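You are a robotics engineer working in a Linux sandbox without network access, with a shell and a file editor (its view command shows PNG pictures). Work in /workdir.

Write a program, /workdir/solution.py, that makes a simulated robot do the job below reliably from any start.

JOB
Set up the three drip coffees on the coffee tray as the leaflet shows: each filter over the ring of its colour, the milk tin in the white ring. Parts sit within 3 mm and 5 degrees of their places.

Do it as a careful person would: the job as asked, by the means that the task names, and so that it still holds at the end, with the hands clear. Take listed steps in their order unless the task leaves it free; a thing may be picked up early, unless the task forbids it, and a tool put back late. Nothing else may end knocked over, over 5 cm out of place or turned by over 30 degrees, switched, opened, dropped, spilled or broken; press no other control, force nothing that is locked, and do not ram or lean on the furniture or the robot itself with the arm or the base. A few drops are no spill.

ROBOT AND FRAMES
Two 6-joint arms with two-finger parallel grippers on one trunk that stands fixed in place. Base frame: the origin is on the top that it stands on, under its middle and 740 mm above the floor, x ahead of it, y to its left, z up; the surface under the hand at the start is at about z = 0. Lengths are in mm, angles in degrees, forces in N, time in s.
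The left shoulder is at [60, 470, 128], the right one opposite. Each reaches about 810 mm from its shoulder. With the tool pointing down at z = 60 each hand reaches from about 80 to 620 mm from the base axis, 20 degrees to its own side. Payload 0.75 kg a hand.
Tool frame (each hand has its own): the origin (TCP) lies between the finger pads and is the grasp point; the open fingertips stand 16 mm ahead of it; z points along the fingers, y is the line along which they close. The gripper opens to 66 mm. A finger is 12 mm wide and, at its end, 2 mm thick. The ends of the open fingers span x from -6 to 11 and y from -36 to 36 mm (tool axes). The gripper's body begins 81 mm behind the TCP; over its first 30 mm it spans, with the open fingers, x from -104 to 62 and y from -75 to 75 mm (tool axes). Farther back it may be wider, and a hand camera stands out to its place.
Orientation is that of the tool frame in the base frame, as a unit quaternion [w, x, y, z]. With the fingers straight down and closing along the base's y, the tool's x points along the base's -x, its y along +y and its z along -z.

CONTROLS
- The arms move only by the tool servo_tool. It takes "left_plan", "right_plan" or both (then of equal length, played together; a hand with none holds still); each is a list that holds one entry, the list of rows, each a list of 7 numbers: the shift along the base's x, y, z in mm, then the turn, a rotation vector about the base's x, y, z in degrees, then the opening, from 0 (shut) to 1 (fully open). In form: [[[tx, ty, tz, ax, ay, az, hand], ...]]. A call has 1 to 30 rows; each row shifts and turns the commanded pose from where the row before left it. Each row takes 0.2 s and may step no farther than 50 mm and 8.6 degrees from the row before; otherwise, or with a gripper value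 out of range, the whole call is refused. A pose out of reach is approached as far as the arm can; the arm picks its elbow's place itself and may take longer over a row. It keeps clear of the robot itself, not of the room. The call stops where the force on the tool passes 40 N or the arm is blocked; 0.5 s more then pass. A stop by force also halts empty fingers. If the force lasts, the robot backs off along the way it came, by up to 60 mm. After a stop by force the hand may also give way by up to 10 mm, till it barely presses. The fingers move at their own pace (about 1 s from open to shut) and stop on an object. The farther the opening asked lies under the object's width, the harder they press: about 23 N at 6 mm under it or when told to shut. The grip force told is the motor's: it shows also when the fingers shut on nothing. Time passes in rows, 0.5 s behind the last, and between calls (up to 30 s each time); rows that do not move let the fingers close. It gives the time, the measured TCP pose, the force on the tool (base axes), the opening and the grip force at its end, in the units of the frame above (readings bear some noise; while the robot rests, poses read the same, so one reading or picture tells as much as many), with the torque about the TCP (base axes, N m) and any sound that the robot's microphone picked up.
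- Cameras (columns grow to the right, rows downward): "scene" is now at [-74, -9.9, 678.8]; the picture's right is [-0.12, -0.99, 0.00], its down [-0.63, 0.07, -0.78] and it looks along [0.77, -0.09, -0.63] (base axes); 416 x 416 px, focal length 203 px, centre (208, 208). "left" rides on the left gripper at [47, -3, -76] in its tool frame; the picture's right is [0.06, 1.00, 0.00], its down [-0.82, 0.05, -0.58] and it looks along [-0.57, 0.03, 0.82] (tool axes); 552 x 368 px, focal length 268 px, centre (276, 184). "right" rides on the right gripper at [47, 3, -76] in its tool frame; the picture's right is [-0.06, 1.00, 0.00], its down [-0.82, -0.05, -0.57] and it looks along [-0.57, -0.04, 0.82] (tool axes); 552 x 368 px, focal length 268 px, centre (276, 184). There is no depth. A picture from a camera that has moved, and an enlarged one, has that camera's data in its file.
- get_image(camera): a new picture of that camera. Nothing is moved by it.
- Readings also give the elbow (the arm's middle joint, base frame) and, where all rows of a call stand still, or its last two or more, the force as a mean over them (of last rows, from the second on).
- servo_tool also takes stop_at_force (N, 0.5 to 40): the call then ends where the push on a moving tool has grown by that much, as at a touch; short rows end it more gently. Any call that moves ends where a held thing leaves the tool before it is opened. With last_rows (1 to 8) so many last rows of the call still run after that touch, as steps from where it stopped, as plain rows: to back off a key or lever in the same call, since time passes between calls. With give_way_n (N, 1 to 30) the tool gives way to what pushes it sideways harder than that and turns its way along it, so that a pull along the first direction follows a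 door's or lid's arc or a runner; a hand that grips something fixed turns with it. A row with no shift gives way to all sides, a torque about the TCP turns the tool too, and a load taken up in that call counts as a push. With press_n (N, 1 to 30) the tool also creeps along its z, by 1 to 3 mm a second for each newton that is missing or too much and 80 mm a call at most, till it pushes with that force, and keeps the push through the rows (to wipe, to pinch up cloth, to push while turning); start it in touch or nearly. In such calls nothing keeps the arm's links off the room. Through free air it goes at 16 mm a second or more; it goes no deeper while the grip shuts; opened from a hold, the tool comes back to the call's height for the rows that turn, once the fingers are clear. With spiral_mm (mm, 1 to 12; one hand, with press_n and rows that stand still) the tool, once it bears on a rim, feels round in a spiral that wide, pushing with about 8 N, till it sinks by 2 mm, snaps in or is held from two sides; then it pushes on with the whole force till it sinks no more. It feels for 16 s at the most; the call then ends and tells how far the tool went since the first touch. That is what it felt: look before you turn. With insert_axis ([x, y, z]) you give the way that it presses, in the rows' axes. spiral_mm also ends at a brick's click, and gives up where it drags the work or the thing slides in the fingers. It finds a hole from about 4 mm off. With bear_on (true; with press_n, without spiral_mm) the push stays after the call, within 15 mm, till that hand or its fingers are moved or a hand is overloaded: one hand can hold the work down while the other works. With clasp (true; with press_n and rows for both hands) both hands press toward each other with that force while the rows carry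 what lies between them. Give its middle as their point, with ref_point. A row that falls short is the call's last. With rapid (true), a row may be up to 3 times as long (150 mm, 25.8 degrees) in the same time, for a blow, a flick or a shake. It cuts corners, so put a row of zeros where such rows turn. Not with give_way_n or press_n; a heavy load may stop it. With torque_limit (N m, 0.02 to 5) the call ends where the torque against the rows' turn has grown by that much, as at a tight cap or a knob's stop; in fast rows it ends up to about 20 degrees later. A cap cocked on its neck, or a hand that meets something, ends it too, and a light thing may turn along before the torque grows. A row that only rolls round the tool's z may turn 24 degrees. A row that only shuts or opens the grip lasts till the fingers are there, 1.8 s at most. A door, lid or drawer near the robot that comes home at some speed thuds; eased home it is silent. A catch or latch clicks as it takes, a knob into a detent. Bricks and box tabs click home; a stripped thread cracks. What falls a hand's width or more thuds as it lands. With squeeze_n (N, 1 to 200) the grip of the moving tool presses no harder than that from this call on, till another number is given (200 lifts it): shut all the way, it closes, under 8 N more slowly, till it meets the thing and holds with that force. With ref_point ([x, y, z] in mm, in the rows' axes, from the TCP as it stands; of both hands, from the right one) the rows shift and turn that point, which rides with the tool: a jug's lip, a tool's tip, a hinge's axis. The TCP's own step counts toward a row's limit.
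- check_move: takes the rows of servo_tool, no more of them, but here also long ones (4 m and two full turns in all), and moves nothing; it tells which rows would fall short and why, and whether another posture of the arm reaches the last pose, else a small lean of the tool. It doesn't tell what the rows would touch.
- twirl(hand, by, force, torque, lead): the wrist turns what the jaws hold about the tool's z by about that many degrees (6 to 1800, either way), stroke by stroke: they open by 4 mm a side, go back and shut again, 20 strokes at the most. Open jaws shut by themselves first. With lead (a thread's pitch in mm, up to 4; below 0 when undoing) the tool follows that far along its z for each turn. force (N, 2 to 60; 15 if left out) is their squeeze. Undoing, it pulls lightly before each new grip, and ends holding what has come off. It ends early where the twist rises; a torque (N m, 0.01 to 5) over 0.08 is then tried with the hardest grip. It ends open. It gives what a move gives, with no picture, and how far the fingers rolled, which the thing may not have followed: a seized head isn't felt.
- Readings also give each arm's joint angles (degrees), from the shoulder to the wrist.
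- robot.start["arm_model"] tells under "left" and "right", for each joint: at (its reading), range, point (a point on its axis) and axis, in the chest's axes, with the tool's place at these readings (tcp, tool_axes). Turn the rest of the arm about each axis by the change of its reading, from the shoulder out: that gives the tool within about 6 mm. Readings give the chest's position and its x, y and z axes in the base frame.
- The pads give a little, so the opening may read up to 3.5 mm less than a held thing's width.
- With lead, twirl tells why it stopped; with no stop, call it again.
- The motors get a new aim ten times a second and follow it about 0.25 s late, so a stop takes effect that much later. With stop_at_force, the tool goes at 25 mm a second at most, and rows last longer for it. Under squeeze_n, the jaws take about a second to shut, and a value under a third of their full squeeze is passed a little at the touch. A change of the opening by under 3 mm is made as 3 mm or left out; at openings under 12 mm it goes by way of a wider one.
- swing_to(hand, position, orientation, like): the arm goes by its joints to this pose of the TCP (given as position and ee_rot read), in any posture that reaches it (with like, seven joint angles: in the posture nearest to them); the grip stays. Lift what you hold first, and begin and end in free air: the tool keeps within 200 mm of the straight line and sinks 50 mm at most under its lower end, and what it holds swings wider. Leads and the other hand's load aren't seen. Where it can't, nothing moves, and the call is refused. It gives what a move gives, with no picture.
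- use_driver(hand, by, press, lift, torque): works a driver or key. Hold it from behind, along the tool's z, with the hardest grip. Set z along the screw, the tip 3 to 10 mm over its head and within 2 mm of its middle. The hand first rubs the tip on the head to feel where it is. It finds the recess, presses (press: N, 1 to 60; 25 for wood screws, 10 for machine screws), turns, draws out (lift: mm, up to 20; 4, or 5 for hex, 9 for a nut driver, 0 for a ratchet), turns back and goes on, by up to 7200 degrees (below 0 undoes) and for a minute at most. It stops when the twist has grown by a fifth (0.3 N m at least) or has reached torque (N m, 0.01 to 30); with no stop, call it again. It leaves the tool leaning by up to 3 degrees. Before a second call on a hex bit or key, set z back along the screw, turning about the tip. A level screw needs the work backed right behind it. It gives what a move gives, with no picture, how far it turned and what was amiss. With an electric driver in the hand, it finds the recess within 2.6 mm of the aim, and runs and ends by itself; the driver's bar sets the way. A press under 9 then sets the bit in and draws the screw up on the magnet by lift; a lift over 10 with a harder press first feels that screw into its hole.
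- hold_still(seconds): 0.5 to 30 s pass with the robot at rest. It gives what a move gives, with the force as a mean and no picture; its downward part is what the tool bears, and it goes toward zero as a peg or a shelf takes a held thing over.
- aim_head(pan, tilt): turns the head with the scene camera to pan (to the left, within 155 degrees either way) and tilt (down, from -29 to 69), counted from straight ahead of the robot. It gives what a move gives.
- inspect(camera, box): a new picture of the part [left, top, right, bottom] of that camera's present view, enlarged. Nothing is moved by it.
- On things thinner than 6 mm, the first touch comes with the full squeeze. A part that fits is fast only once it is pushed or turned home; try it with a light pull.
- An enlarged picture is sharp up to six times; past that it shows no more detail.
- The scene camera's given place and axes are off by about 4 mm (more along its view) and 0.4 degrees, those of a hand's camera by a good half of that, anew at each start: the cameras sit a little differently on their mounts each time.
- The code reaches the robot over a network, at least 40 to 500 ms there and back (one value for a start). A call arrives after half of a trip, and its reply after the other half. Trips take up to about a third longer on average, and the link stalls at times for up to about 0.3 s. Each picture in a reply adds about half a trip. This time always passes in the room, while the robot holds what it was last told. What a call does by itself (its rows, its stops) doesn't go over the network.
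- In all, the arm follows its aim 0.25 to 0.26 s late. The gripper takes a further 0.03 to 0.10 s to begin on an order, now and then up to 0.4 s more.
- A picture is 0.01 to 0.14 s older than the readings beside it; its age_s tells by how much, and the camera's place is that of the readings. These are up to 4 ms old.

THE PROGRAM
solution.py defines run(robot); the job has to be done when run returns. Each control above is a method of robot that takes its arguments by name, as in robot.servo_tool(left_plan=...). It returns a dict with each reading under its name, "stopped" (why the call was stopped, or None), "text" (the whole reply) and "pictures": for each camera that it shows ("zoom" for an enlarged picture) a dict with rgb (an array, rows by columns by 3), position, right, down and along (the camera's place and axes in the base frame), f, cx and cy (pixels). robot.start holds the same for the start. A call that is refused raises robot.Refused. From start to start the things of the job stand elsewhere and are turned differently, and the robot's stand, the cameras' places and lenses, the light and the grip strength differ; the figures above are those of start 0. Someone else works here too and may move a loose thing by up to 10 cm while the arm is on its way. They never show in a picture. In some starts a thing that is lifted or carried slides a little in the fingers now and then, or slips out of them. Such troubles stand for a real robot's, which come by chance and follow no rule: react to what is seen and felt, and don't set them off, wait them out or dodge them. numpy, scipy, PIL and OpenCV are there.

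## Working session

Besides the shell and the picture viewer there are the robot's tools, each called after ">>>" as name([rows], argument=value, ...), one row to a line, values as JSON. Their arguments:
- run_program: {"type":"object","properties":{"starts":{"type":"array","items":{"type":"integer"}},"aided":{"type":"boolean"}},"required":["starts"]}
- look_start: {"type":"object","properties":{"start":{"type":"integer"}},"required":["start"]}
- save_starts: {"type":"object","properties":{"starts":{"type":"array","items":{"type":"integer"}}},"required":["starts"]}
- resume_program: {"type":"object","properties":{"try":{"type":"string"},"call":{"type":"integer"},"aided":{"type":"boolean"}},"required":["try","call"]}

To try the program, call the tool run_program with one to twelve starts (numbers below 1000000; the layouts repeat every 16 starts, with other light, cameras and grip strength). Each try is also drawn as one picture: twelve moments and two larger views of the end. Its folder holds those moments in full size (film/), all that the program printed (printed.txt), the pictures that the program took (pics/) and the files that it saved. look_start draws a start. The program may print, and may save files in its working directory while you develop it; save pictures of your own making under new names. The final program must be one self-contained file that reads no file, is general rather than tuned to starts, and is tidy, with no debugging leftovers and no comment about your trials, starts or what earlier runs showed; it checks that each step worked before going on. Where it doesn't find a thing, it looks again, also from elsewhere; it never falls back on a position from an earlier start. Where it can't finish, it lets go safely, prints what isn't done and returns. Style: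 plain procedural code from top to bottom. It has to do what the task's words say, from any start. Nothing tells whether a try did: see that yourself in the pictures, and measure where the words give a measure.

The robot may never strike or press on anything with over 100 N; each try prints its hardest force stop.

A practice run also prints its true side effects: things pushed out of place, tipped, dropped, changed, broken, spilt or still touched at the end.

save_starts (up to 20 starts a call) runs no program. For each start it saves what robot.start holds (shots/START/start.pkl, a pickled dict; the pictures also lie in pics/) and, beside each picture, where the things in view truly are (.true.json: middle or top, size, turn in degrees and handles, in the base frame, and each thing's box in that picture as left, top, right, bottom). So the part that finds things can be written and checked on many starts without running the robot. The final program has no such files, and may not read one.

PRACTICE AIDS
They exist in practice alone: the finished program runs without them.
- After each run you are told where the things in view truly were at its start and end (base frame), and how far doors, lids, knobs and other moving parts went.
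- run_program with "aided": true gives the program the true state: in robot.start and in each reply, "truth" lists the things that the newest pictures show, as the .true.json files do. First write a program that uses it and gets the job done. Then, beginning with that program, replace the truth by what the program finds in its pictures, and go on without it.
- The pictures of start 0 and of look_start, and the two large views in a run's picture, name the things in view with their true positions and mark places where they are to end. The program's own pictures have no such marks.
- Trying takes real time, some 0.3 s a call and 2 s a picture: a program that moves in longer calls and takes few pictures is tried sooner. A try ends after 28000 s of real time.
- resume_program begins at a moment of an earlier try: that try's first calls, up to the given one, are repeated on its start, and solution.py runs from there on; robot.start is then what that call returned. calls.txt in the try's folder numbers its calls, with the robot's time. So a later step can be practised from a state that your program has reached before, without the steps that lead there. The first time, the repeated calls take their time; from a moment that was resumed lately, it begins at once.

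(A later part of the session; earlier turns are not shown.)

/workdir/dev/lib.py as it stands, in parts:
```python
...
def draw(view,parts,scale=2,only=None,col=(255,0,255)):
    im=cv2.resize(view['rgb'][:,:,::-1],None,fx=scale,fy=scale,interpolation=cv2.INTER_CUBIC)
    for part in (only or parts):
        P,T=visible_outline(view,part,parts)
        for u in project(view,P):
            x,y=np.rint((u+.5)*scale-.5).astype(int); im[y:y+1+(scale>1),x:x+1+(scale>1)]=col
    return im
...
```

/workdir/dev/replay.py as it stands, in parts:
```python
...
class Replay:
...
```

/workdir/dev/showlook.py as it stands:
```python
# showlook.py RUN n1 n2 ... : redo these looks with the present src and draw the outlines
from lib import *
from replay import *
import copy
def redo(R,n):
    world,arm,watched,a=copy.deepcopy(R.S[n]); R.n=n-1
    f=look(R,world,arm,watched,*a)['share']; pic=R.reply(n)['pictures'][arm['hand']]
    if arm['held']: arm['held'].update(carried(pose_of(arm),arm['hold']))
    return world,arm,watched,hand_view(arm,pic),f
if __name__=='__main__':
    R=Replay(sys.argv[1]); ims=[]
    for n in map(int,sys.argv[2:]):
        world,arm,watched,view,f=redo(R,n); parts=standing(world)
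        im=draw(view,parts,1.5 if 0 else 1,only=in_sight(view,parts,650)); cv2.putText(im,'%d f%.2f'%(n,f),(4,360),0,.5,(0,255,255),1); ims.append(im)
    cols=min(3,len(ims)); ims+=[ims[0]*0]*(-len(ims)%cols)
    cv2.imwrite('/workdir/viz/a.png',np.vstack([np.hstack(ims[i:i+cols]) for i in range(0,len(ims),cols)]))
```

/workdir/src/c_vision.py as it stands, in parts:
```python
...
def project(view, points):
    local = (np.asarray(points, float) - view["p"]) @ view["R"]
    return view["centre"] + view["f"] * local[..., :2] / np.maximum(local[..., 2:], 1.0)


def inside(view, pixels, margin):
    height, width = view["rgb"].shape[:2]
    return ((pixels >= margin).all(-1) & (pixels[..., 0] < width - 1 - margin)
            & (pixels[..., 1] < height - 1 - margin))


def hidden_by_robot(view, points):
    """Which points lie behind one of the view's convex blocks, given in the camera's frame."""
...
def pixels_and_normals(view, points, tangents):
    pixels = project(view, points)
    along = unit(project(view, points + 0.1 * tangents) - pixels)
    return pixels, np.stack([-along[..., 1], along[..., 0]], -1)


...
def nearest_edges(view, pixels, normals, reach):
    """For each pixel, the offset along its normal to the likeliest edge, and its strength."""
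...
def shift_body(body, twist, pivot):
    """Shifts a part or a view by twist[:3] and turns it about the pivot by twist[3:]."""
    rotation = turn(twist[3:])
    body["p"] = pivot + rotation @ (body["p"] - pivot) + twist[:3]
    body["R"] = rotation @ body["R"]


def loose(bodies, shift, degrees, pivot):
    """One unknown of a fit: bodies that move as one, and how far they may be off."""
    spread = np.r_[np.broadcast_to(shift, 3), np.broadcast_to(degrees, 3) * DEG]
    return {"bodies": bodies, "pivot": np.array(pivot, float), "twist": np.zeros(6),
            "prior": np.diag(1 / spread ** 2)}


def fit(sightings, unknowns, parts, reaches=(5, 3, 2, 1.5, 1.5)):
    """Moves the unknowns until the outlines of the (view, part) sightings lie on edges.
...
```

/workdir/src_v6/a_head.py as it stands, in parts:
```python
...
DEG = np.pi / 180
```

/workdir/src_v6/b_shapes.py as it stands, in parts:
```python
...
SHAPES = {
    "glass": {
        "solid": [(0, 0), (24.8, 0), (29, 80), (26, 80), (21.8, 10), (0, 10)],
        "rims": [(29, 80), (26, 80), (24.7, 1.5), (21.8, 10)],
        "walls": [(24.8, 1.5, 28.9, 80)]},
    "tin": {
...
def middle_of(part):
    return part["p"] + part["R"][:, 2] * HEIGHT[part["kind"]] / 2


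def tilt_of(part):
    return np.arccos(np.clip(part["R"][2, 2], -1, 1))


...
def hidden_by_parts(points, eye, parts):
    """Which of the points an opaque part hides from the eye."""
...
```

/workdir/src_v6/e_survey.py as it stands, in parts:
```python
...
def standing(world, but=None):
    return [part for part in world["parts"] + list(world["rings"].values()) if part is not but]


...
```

View /workdir/viz/a.png

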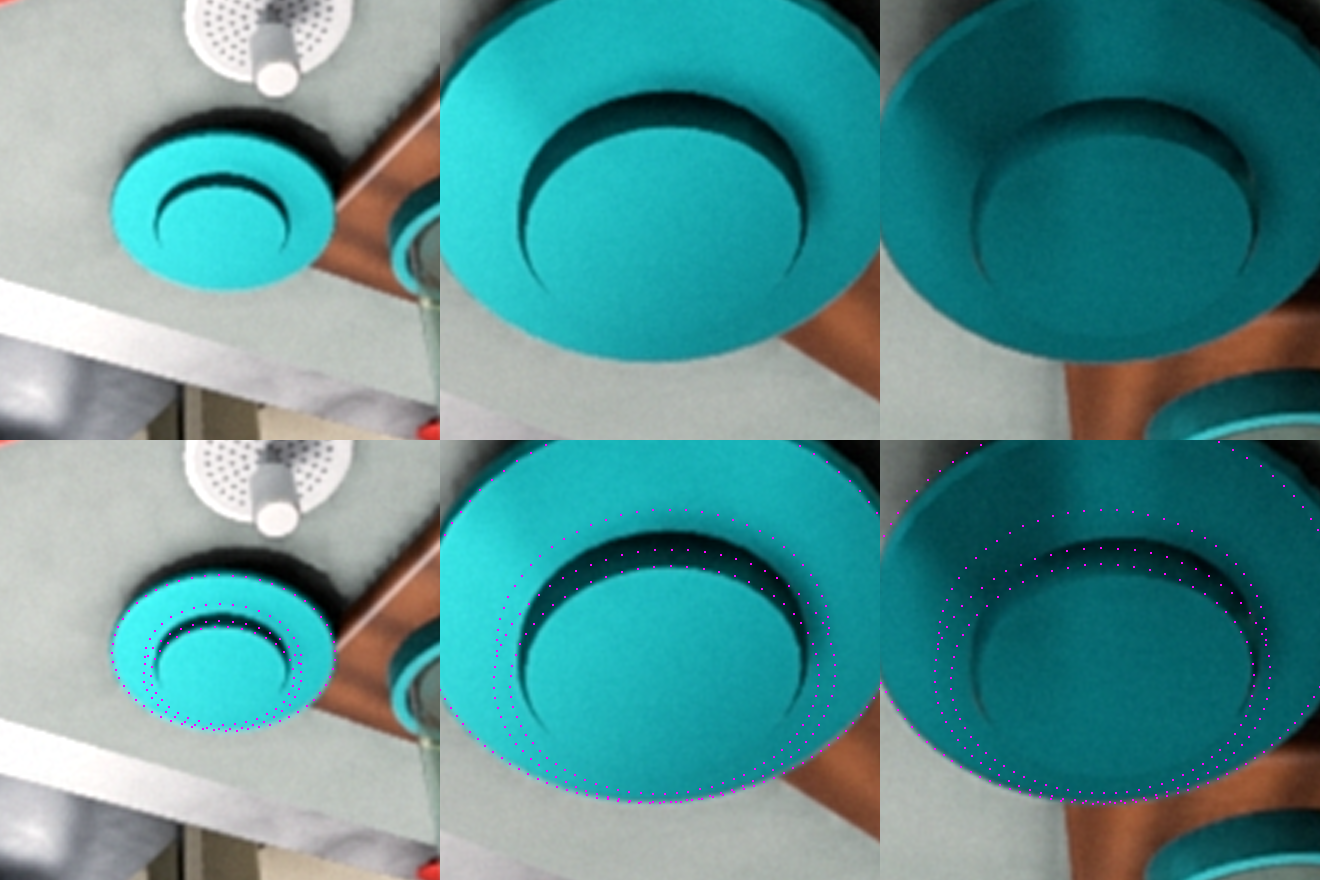

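```bash
cd /workdir; cat src/e_survey.py
```

```text
# ---------------------------------------------------------------- finding things

COLOURS, COLOURED = ("teal", "gold", "red"), ("plate", "chamber", "lid")
HUES = {"red": 0, "gold": 45, "teal": 182}
# Circles (radius, height) on the faces that show a part's colour.
PAINTED = {"plate": [(34, 8)], "chamber": [(28.4, 52)], "lid": [(21, 12), (14, 0)],
           "ring": [(28.7, 12)], "disc": [(14, 3), (14, 0)], "tin": [(14, 52)], "glass": [(27, 45)]}
BLUE_PRINT, RED_PRINT = ([(25, z) for z in heights] for heights in (range(30, 37), range(16, 23)))
COUNT = {"tin": 1, "glass": 3, "plate": 3, "chamber": 3, "disc": 3, "lid": 3}
FOOT = 24.0
# How far from upright a dropped part may come to rest, propped up or fallen over, in degrees.
TIPPED = {"glass": (22, 87), "tin": (22, 90), "plate": (22,), "chamber": (22, 46, 71, 90),
          "disc": (22, 122), "lid": (22, 139)}
MAT_FROM, MAT_TO, MAT_TOP = np.array([-139.5, -399]), np.array([178.5, 399]), 8.0
TRAY_HALF, TRAY_TOP, RING_OFFSET = 102.5, 22.0, 52.0
WORK_AREA = np.array([[270.0, -600], [720, 430]])
SCAN_STEP = 2.0
TABLE_AREA = np.array([[-120.0, -630], [700, 620]])


def stitched(whole, tiles):
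    """Enlarged pictures of one view as one picture, each as bright as the whole view."""
    f = tiles[0]["f"]
    corner = np.min([[-tile["cx"], -tile["cy"]] for tile in tiles], 0)
    size = np.max([tile["rgb"].shape[1::-1] - np.array([tile["cx"], tile["cy"]])
                   for tile in tiles], 0) - corner
    size = tuple(int(side) for side in size)
    total, weights = 0, 1e-6
    for tile in tiles:
        height, width = tile["rgb"].shape[:2]
        scale = f / whole["f"]
        left, top = np.rint([whole["cx"] - tile["cx"] / scale, whole["cy"] - tile["cy"] / scale])
        crop = whole["rgb"][int(top):int(top + height / scale), int(left):int(left + width / scale)]
        levels = np.linspace(5, 95, 5)
        toned = np.interp(tile["rgb"], np.r_[0, np.percentile(tile["rgb"], levels), 256],
                          np.r_[0, np.percentile(crop, levels), 256]).astype(np.float32)
        rows, columns = np.arange(height), np.arange(width)
        feather = np.outer(np.minimum(rows, rows[::-1]) + 0.1,
                           np.minimum(columns, columns[::-1]) + 0.1).astype(np.float32)
        shift = np.c_[np.eye(2), -np.array([tile["cx"], tile["cy"]]) - corner]
        weight = cv2.warpAffine(feather, shift, size)[..., None]
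        total = total + weight * cv2.warpAffine(toned, shift, size, borderMode=cv2.BORDER_REPLICATE)
        weights = weights + weight
    return dict(tiles[0], rgb=np.uint8(np.minimum(total / weights + 0.5, 255)),
                cx=-corner[0], cy=-corner[1])


def head_tiles(robot, world, corners, side):
    """Enlarged pictures from the head that hold all the given points, each so many pixels wide."""
    pixels = project(world["head"], corners)
    low, high = pixels.min(0), pixels.max(0)
    counts = np.ceil((high - low) / (side - 2)).astype(int)
    stride = np.minimum(side - 2, (high - low - side).clip(0) / np.maximum(counts - 1, 1))
    last = np.array(world["head"]["rgb"].shape[1::-1]) - side
    tiles = []
    for cell in np.ndindex(*counts):
        first = (low + high - side) / 2 + stride * (np.array(cell) - (counts - 1) / 2)
        left, top = (int(v) for v in np.clip(first, 0, last))
        reply = robot.inspect(camera="scene", box=[left, top, left + side, top + side])
        tiles.append(reply["pictures"]["zoom"])
    return tiles


def head_view(world, picture):
    return dict(view_of(picture), p=world["head"]["p"], R=world["head"]["R"])


def box_corners(low, high):
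    return np.array(list(itertools.product(*zip(low, high))), float)


def tints_of(view, part, parts):
    """How strongly the part's painted face shows each of the colours."""
    tones = tones_on(view, part, parts, PAINTED[part["kind"]])
    if len(tones) < 3:
        return dict.fromkeys(HUES, 0)
    hue, saturation, _ = cv2.cvtColor(tones[None], cv2.COLOR_RGB2HSV)[0].T
    apart = {colour: (hue - middle + 180) % 360 - 180 for colour, middle in HUES.items()}
    return {colour: np.percentile(saturation * np.exp(-(apart[colour] / 30) ** 2), 60)
            for colour in HUES}


def read_label(view, tin, parts):
    """Turns a tin end for end if its label shows the red print over the blue."""
    bands = [tones_on(view, tin, parts, circles) for circles in (BLUE_PRINT, RED_PRINT)]
    if min(len(tones) for tones in bands) > 20:
        upper, lower = (np.mean(np.log((tones[:, 2] + 20) / (tones[:, 0] + 20))) for tones in bands)
        if upper < lower - 0.01:
            shift_body(tin, np.r_[0, 0, 0, np.pi * tin["R"][:, 0]], middle_of(tin))


def paint_of(view, part, parts):
    """The part's colour, or None if it is grey or clear."""
    tints = tints_of(view, part, parts)
    colour = max(tints, key=tints.get)
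    return colour if tints[colour] > 0.3 else None


def beyond_mat(mat, places):
    """For each place (x, y), the way to it from the nearest point of the mat."""
    local = (places - mat["p"][:2]) @ mat["R"][:2, :2]
    return (local - np.clip(local, MAT_FROM, MAT_TO)) @ mat["R"][:2, :2].T


def depth_in_mat(mat, place):
    """How far inside the mat's edge a place lies; less than zero outside."""
    local = (place[:2] - mat["p"][:2]) @ mat["R"][:2, :2]
    return min((local - MAT_FROM).min(), (MAT_TO - local).min())


def on_tray(world, places):
    """For each place (x, y), whether it is on the tray, and whether a foot there is on a ring."""
    local = np.abs((places - world["tray"]["p"][:2]) @ world["tray"]["R"][:2, :2])
    from_ring = np.linalg.norm(local - RING_OFFSET, axis=1)
    on = local.max(1) < TRAY_HALF
    return on, on & (from_ring > 4) & (from_ring < RADIUS["ring"] + FOOT)


def resting(world, places):
    """How an upright part rests at each place: on the tray, the mat, its edge or the table."""
    beyond = beyond_mat(world["mat"], places)
    gap = np.linalg.norm(beyond, axis=1)
    tilt = np.where((gap > 0) & (gap < FOOT), np.arcsin(MAT_TOP / (FOOT + gap)), 0)
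    on, on_ring = on_tray(world, places)
    height = np.where(on, TRAY_TOP + 8 * on_ring, np.where(gap > 0, FOOT * np.sin(tilt), MAT_TOP))
    hinge = unit(np.c_[-beyond[:, 1], beyond[:, 0], np.zeros(len(gap))])
    return np.c_[places, height], turn(hinge * tilt[:, None])


def lying_offset(kind, axes):
    """The place of a fallen part with these axes, from the point on the ground under its middle."""
    lowest = (np.array(SHAPES[kind]["solid"]) @ [-np.linalg.norm(axes[:2, 2]), axes[2, 2]]).min()
    return np.r_[-axes[:2, 2] * HEIGHT[kind] / 2, -lowest]


def lying(world, kind, tilt, heading, places):
    """How a fallen part lies with its middle at each place and its top toward the heading."""
    axes = about_z(heading) @ about_y(tilt)
    return resting(world, places)[0] + lying_offset(kind, axes), np.tile(axes, (len(places), 1, 1))


def anywhere(points):
    return np.full(len(points), 0.5)


def changed_at(world, points):
    """For each point, from 0 to 1, whether the head sees something new there."""
    last = np.array(world["changed"].shape[::-1]) - 1
    column, row = np.rint(project(world["head"], points)).astype(int).clip(0, last).T
    return world["changed"][row, column]


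def scan(view, kind, area, poses_at, parts, likely=anywhere):
    """How well a part's outline fits at the likely places of a grid over the area."""
    xs, ys = (np.arange(low, high, SCAN_STEP) for low, high in zip(*area))
    grid = np.stack(np.meshgrid(xs, ys, indexing="ij"), -1)
    chosen = np.max([likely(np.insert(grid.reshape(-1, 2), 2, height, 1))
                     for height in (25, max(25, HEIGHT[kind]))], 0).reshape(grid.shape[:2]) > 0.1
    scores = np.zeros(grid.shape[:2], np.float32)
    for i, j in itertools.product(range(0, len(xs), 35), range(0, len(ys), 35)):
        block = np.s_[i:i + 35, j:j + 35]
        if not chosen[block].any():
            continue
        positions, rotations = poses_at(grid[block][chosen[block]])
        sample = new_part(kind, None, positions.mean(0), rotations[len(rotations) // 2])
        points, tangents = outline(sample, view["p"], 2 * SCAN_STEP)
        seen = ~hidden_by_parts(points, view["p"], [sample] + parts)
        if seen.sum() < 10:
            continue
        _, normals = pixels_and_normals(view, points[seen], tangents[seen])
        local = (points[seen] - sample["p"]) @ sample["R"]
        pixels = project(view, local @ rotations.transpose(0, 2, 1) + positions[:, None])
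        scores[block][chosen[block]] = edge_score(view, pixels, normals, 1.5)
    return grid, scores


def guesses(view, world, kind, area, ways, parts, likely):
    """The part at the places where it fits best, each in the best of the ways that it may rest."""
    grids, scores = zip(*[scan(view, kind, area, way, parts, likely) for way in ways])
    choice, scores = np.argmax(scores, 0), np.max(scores, 0)
    cells = np.argwhere((scores == cv2.dilate(scores, np.ones((11, 11)))) & (scores > 0))
    cells = cells[np.argsort(-scores[tuple(cells.T)])[:40]]
    poses = [ways[choice[i, j]](grids[0][i, j][None]) for i, j in cells]
    found = [new_part(kind, None, position[0], rotation[0]) for position, rotation in poses]
    if "leaflet" in world:
        found = [part for part in found if (world["leaflet"] @ np.r_[middle_of(part), 1] >= 0).any()]
    return [part for part in found
            if not any(claims_same_place(view, part, other) for other in parts)][:14]


def rests_level(world, part):
    """Whether the part is about upright, and away from the edges that it could lean on."""
    depth = depth_in_mat(world["mat"], part["p"])
    on_ring = on_tray(world, part["p"][None, :2])[1][0]
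    off_tray = np.abs((part["p"] - world["tray"]["p"]) @ world["tray"]["R"])[:2].max() - TRAY_HALF
    return (tilt_of(part) < 4 * DEG and not on_ring and not -FOOT - 3 < depth < 4
            and not -4 < off_tray < RADIUS[part["kind"]])


def freedom(world, part):
    """The unknown for a part at rest: it keeps its height and stays level where it must."""
    if rests_level(world, part):
        return loose([part], [5, 5, 0.2], [0.1, 0.1, 3], part["p"])
    return loose([part], [5, 5, 1.5], [4, 4, 3], part["p"])


def tilts_and_shifts(part, shifts, degrees, tilts):
    """Twists on a grid: shifts along the base's axes, and tilts of the part's own axis."""
    axes = [(np.r_[way, 0, 0, 0] * step, count) for way, (step, count) in zip(np.eye(3), shifts)]
    axes += [(np.r_[0, 0, 0, hinge] * degrees * DEG, tilts) for hinge in part["R"].T[:2]]
    return twist_grid(*axes)


def borrowed(view, part, parts):
    """The share of a find's outline that runs along the outlines of the known parts."""
    pixels, normals = pixels_and_normals(view, *visible_outline(view, part, parts))
    taken = np.zeros(len(pixels), bool)
    ray = unit(middle_of(part) - view["p"])
    for other in parts:
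        if np.linalg.norm(np.cross(ray, middle_of(other) - view["p"])) < 110:
            theirs, across = pixels_and_normals(view, *visible_outline(view, other, parts))
            apart = pixels[:, None] - theirs
            taken |= ((np.linalg.norm(apart, axis=2) < 4) & (np.abs(np.sum(apart * across, 2)) < 1.5)
                      & (np.abs(normals @ across.T) > 0.92)).any(1)
    return taken @ even_weights(normals) if taken.any() else 0


def settle(view, world, part, parts):
    """Fits a part that was roughly found. Returns the share of its outline on edges of its own."""
    if not rests_level(world, part):
        points, tangents = visible_outline(view, part, parts)
        if len(points) > 10:
            pivot = points.mean(0)
            twists = tilts_and_shifts(part, [(1.5, 2)] * 2, 3, 4)
            shift_body(part, best_twist(view, points, tangents, twists, pivot)[0], pivot)
    share, count = fit([(view, part)], [freedom(world, part)], parts, (4, 3, 2, 1.5))[0]
    return (share - borrowed(view, part, parts)) * min(1, count / 40)


def turn_handles(view, part, parts):
    """Turns a chamber about its axis till its black handles lie where the picture shows them."""
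    part["handles"] = False
    angles = np.arange(0, 180, 2) * DEG
    knob = np.array([[side * out, across, HANDLE_HEIGHT + up] for side in (1, -1)
                     for out in (31, 35, 39) for across, up in ((0, 5), (4, 2), (-4, 2), (0, -2))])
    points = np.vstack([knob @ (part["R"] @ about_z(angle)).T + part["p"] for angle in angles])
    pixels = project(view, points)
    seen = (inside(view, pixels, 1) & ~hidden_by_parts(points, view["p"], [part] + parts)
            & ~hidden_by_robot(view, points))
    if seen.mean() < 0.3:
        return
    column, row = np.rint(pixels[seen]).astype(int).T
    tones = view["tones"][row, column]
    light = np.percentile(tones.max(1), 70)
    black = np.exp(-(np.ptp(tones, axis=1) / (0.12 * light)) ** 2 - (tones.max(1) / (0.6 * light)) ** 2)
    votes = np.zeros(len(points))
    votes[seen] = black - 0.15
    votes = votes.reshape(len(angles), -1).sum(1)
    votes = sum(np.roll(votes, shift) for shift in range(-3, 4))
    part["R"], part["handles"] = part["R"] @ about_z(angles[votes.argmax()]), True


def reaches_into(part, other):
    """Whether a part goes well into the body of a glass, a tin or a chamber."""
    x, y, z = ((skin_in_place(part) - other["p"]) @ other["R"]).T
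    within = (np.hypot(x, y) < FOOT - 4) & (z > 5) & (z < HEIGHT[other["kind"]] - 5)
    return HEIGHT[other["kind"]] > 40 and within.sum() > 2


def claims_same_place(view, part, other):
    """Whether two finds overlap in the room, or show as one thing in the picture."""
    apart = np.linalg.norm((middle_of(part) - middle_of(other))[:2])
    if max(tilt_of(part), tilt_of(other)) > 20 * DEG:
        return apart < 28 or apart < 80 and (reaches_into(part, other) or reaches_into(other, part))
    tops = [each["p"] + each["R"][:, 2] * SHAPES[each["kind"]]["rims"][0][1] for each in (part, other)]
    rays = unit(np.array(tops) - view["p"])
    return apart < 40 or np.linalg.norm(rays[0] - rays[1]) * np.linalg.norm(tops[0] - view["p"]) < 14


def standing(world, but=None):
    return [part for part in world["parts"] + list(world["rings"].values()) if part is not but]


def missing_parts(world):
    """The parts whose places aren't known, each as (kind, colour)."""
    wanted = [(kind, colour) for kind, count in COUNT.items()
              for colour in (COLOURS if kind in COLOURED else [None] * count)]
    for part in world["parts"]:
        wanted.remove((part["kind"], part["colour"]))
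    return wanted


def rate_find(view, world, part, parts, likely):
    """Fits a find, and gives it its colour and its "share", which tells how far to trust it."""
    part["share"] = settle(view, world, part, parts)
    part["share"] += 0.3 * (likely(skin_in_place(part)).mean() - 0.5)
    part["share"] -= 0.15 * sum(np.linalg.norm(middle_of(part) - middle_of(other)) < 15
                                for other in world["lost"] if other["kind"] == part["kind"])
    part["colour"] = paint_of(view, part, parts)
    if (part["kind"], part["colour"]) == ("glass", "teal") or (
            part["kind"] not in COLOURED and part["colour"] and is_fallen(part)):
        part["colour"], part["share"] = None, 0.8 * part["share"]


def find_parts(view, world, area, likely=anywhere, tipped_too=False, least=0.42):
    """Looks for the missing parts in an area. Adds those that fit to the world, and returns them."""
    wanted, known, found, candidates = missing_parts(world), standing(world), [], []
    for kind in sorted({kind for kind, _ in wanted}):
        candidates += guesses(view, world, kind, area, [partial(resting, world)], known, likely)
        for tilt in TIPPED[kind] * tipped_too:
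            for headings in np.arange(0, 360, 10 if tilt > 30 else 30).reshape(-1, 12):
                ways = [partial(lying, world, kind, tilt * DEG, angle * DEG) for angle in headings]
                candidates += guesses(view, world, kind, area, ways, known, likely)[:8]
    stale = candidates
    while wanted and candidates:
        for part in stale:
            rate_find(view, world, part, known + found, likely)
        fitting = [part for part in candidates if (part["kind"], part["colour"]) in wanted]
        best = max(fitting, key=lambda part: part["share"], default=None)
        if best is None or best["share"] < least:
            break
        found.append(best)
        wanted.remove((best["kind"], best["colour"]))
        candidates = [part for part in candidates if not claims_same_place(view, part, best)
                      and any(part["kind"] == kind for kind, _ in wanted)]
        stale = [part for part in candidates if np.linalg.norm(part["p"] - best["p"]) < 130]
    world["parts"] += found
    for part in found:
        if part["kind"] == "chamber":
            turn_handles(view, part, standing(world, part))
        if part["kind"] == "tin" and is_fallen(part):
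            read_label(view, part, standing(world, part))
    return found


def level_at(height):
    return lambda places: (np.c_[places, np.full(len(places), height)],
                           np.tile(np.eye(3), (len(places), 1, 1)))


def find_rings(view, parts):
    """The tray's four rings by colour, and the tray's middle and axes; None if unclear."""
    grid, scores = scan(view, "ring", [[330, -330], [660, 280]], level_at(TRAY_TOP), parts)
    corners = box_corners([-RING_OFFSET] * 2, [RING_OFFSET] * 2)
    best = (-np.inf,)
    for yaw in np.arange(-45, 45, 1.5) * DEG:
        offsets = corners @ about_z(yaw)[:2, :2].T / SCAN_STEP
        total = sum(cv2.warpAffine(scores, np.c_[np.eye(2), -offset[::-1]], scores.shape[::-1])
                    for offset in offsets)
        best = max(best, (total.max(), yaw, total.argmax()))
    tray = new_part("tray", None, [*grid.reshape(-1, 2)[best[2]], TRAY_TOP], about_z(best[1]))
    rings = [new_part("ring", None, tray["p"] + tray["R"][:, :2] @ corner) for corner in corners]
    body = loose(rings + [tray], [5, 5, 0.1], [0.05, 0.05, 3], tray["p"])
    support = fit([(view, ring) for ring in rings], [body], parts, (5, 4, 3, 2))
    if np.mean([share for share, _ in support]) < 0.35:
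        return None
    tints = [tints_of(view, ring, parts) for ring in rings]
    colours = max(itertools.permutations(COLOURS + ("white",)),
                  key=lambda order: sum(tint.get(colour, 0) for tint, colour in zip(tints, order)))
    for ring, colour in zip(rings, colours):
        ring["colour"] = colour
    return dict(zip(colours, rings)), tray


def find_mat(view, tray):
    """The mat, which lies under the tray."""
    mat = new_part("mat", None, [*tray["p"][:2], MAT_TOP], tray["R"])
    corners = np.c_[box_corners(MAT_FROM, MAT_TO), np.zeros(4)]
    mat["lines"] = corners[[[0, 1], [1, 3], [3, 2], [2, 0]]]
    steps = np.diag([1, 1, 0, 0, 0, 0.25 * DEG])
    twists = twist_grid((steps[0], 8), (steps[1], 8), (steps[5], 8))
    twist, _ = best_twist(view, *visible_outline(view, mat, []), twists, mat["p"], 1.5)
    shift_body(mat, twist, mat["p"])
    return mat


def find_leaflet(whole):
    """The leaflet's stand as a block, found by the outline of its foot."""
    foot = new_part("stand", None, [200, -30, 0])
    corners = np.c_[box_corners([-95, -210], [95, 210]), np.zeros(4)]
    foot["lines"] = corners[[[0, 1], [1, 3], [3, 2], [2, 0]]]
    steps = np.diag([3, 3, 0, 0, 0, 1.5 * DEG])
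    twists = twist_grid((steps[0], 12), (steps[1], 55), (steps[5], 8))
    twist, _ = best_twist(whole, *visible_outline(whole, foot, []), twists, foot["p"])
    shift_body(foot, twist, foot["p"])
    wedge = slab((0, -100, 99, -215, 215), (272, -75, -45, -215, 215))
    return placed_planes(planes_of(wedge), foot["p"], foot["R"])


def refine_head(view, world, with_mat):
    """Corrects the head camera's height and tilt, by the things that lie level."""
    fixed = list(world["rings"].values()) + [world["mat"]] * with_mat
    unknowns = [loose([view], [0.1, 0.1, 6], [0.5, 0.5, 0.01], world["tray"]["p"]),
                loose(list(world["rings"].values()) + [world["tray"]], [5, 5, 0.05],
                      [0.02, 0.02, 2], world["tray"]["p"]),
                loose([world["mat"]], [5, 5, 0.05], [0.02, 0.02, 2], world["mat"]["p"])]
    unknowns += [freedom(world, part) for part in world["parts"]]
    fit([(view, part) for part in fixed + world["parts"]], unknowns, world["parts"],
        (5, 4, 3, 2, 2, 1.5, 1.5))
    world["head"].update(p=view["p"], R=view["R"])
```

```bash
cd /workdir/dev; cat > t86.py <<'EOF'
from showlook import *
R=Replay('026_start143'); views=[]; ims=[]
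for n in (205,207,416,490,561):
    world,arm,watched,view,f=redo(R,n); views.append(view); others=standing(world,watched)
    if n==207: part=dict(watched)
SHAPES['plate']['under']=eval(sys.argv[1])
shift_body(part,np.r_[0,0,0,np.pi*part['R'][:,0]],part['p']+7.25*part['R'][:,2])
for k in range(2):
    s=fit([(v,part) for v in views[:3]],[loose([part],5,5,part['p'])],others,(7,5,3,2,1.5))
print(s,middle_of(part),tilt_of(part)/DEG)
for view in (views[0],views[1],views[4]):
    u=project(view,middle_of(part)); S=3
    b=draw(view,others+[part],S,only=[part])
    x,y=(np.clip(u,100,[552-100,368-100])*S).astype(int)
    ims.append(b[y-280:y+250,x-290:x+290])
cv2.imwrite('/workdir/viz/a.png',np.hstack(ims))
# edge profile along radius for several heights
v=views[1]
for z in (0,6.5):
    out=[]
    for r in np.arange(22,25,.3) if z==0 else list(np.arange(22,25,.3))+list(np.arange(35,41,.5)):
        a=np.linspace(0,2*np.pi,120); P=np.c_[r*np.cos(a),r*np.sin(a),np.full(120,z)]@part['R'].T+part['p']; T=np.c_[-np.sin(a),np.cos(a),0*a]@part['R'].T
        k=inside(v,project(v,P),4)&~hidden_by_parts(P,v['p'],[part])&~hidden_by_robot(v,P); px,nm=pixels_and_normals(v,P[k],T[k]); m,st=nearest_edges(v,px,nm,1.5); out.append('%.1f:%.2f'%(r,(st*(abs(m)<.7)).mean() if k.any() else 0))
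    print(z,*out)
EOF
python t86.py "[(23.3,0),(23.4,6.5)]"
```

```text
[(np.float64(0.5715204983743334), 84), (np.float64(0.5411043195116831), 158), (np.float64(0.517781178464352), 150)] [ 574.35 -145.87   16.35] 176.29574492770294
0 22.0:0.15 22.3:0.20 22.6:0.12 22.9:0.11 23.2:0.34 23.5:0.43 23.8:0.30 24.1:0.26 24.4:0.21 24.7:0.20Traceback (most recent call last):
  File "/workdir/dev/t86.py", line 23, in <module>
    k=inside(v,project(v,P),4)&~hidden_by_parts(P,v['p'],[part])&~hidden_by_robot(v,P); px,nm=pixels_and_normals(v,P[k],T[k]); m,st=nearest_edges(v,px,nm,1.5); out.append('%.1f:%.2f'%(r,(st*(abs(m)<.7)).mean() if k.any() else 0))
                                                                                                                                    ~~~~~~~~~~~~~^^^^^^^^^^^^^
  File "/workdir/src/c_vision.py", line 119, in nearest_edges
    tones = tones + cv2.remap(view["tones"], np.float32(line), None, cv2.INTER_LINEAR,
                    ~~~~~~~~~^^^^^^^^^^^^^^^^^^^^^^^^^^^^^^^^^^^^^^^^^^^^^^^^^^^^^^^^^
                              borderMode=cv2.BORDER_REPLICATE) / 3
                              ^^^^^^^^^^^^^^^^^^^^^^^^^^^^^^^^
cv2.error: OpenCV(4.12.0) /io/opencv/modules/imgproc/src/imgwarp.cpp:1703: error: (-215:Assertion failed) !_map1.empty() in function 'remap'
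```

View /workdir/viz/a.png

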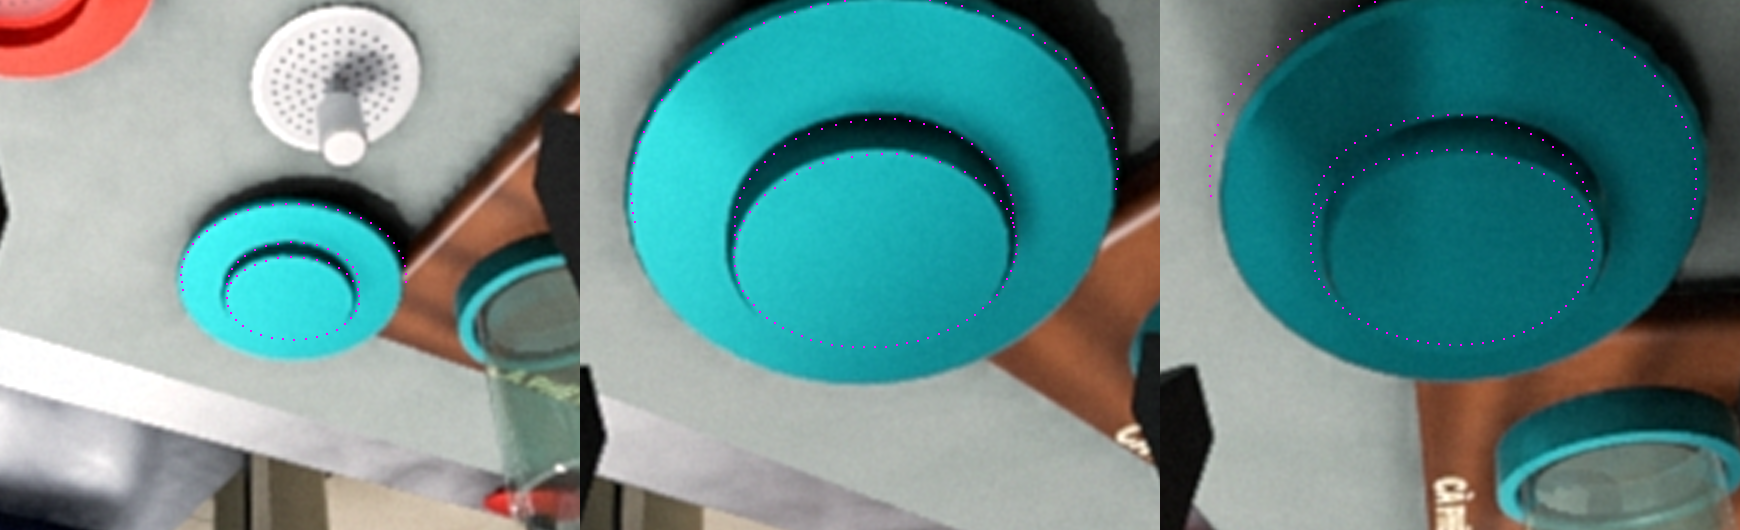

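```bash
cd /workdir/dev; cat > t86.py <<'EOF'
from showlook import *
R=Replay('026_start143'); views=[]; ims=[]
for n in (205,207):
    world,arm,watched,view,f=redo(R,n); views.append(view); others=standing(world,watched)
    part0=dict(watched)
shift_body(part0,np.r_[0,0,0,np.pi*part0['R'][:,0]],part0['p']+7.25*part0['R'][:,2])
def go(x):
    SHAPES['plate']['under']=[(x[0],x[1]),(x[2],x[3]),(x[4],x[5])]
    part=dict(part0)
    for k in range(2): s=fit([(v,part) for v in views],[loose([part],5,5,part['p'])],others,(7,5,3,2,1.5))
    return sum(a for a,b in s),part,s
x=np.array([23.3,0,23.6,6.3,40,6]); best=go(x); print(best[0])
for it in range(3):
  for k in (0,2,3,4,5):
    for d in (.3,-.3):
        while True:
            y=x.copy(); y[k]+=d*(2 if k in(3,5) else 1); r=go(y)
            if r[0]>best[0]+.003: x,best=y,r
            else: break
  print(x,best[2],middle_of(best[1]),tilt_of(best[1])/DEG)
part=go(x)[1]
for view in views:
    u=project(view,middle_of(part)); S=4
    b=draw(view,others+[part],S,only=[part])
    x,y=(np.clip(u,100,[552-100,368-100])*S).astype(int)
    ims.append(b[y-400:y+300,x-380:x+380])
cv2.imwrite('/workdir/viz/a.png',np.hstack(ims))
EOF
OMP_NUM_THREADS=1 python t86.py
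```

```text
1.4155675584149543
[22.7  0.  23.6  6.3 39.1  6.6] [(np.float64(0.7650292152199208), 143), (np.float64(0.8559506720624798), 271)] [ 574.02 -147.24   19.06] 175.20004031286356
[22.7  0.  23.6  6.9 39.1  7.2] [(np.float64(0.8366443670469642), 143), (np.float64(0.824682224918418), 275)] [ 574.07 -147.26   19.55] 175.06592935701408
[22.7  0.  23.6  6.9 38.8  7.2] [(np.float64(0.8450075229818147), 143), (np.float64(0.8473776741182725), 274)] [ 573.69 -147.69   20.17] 174.99553714679405
```

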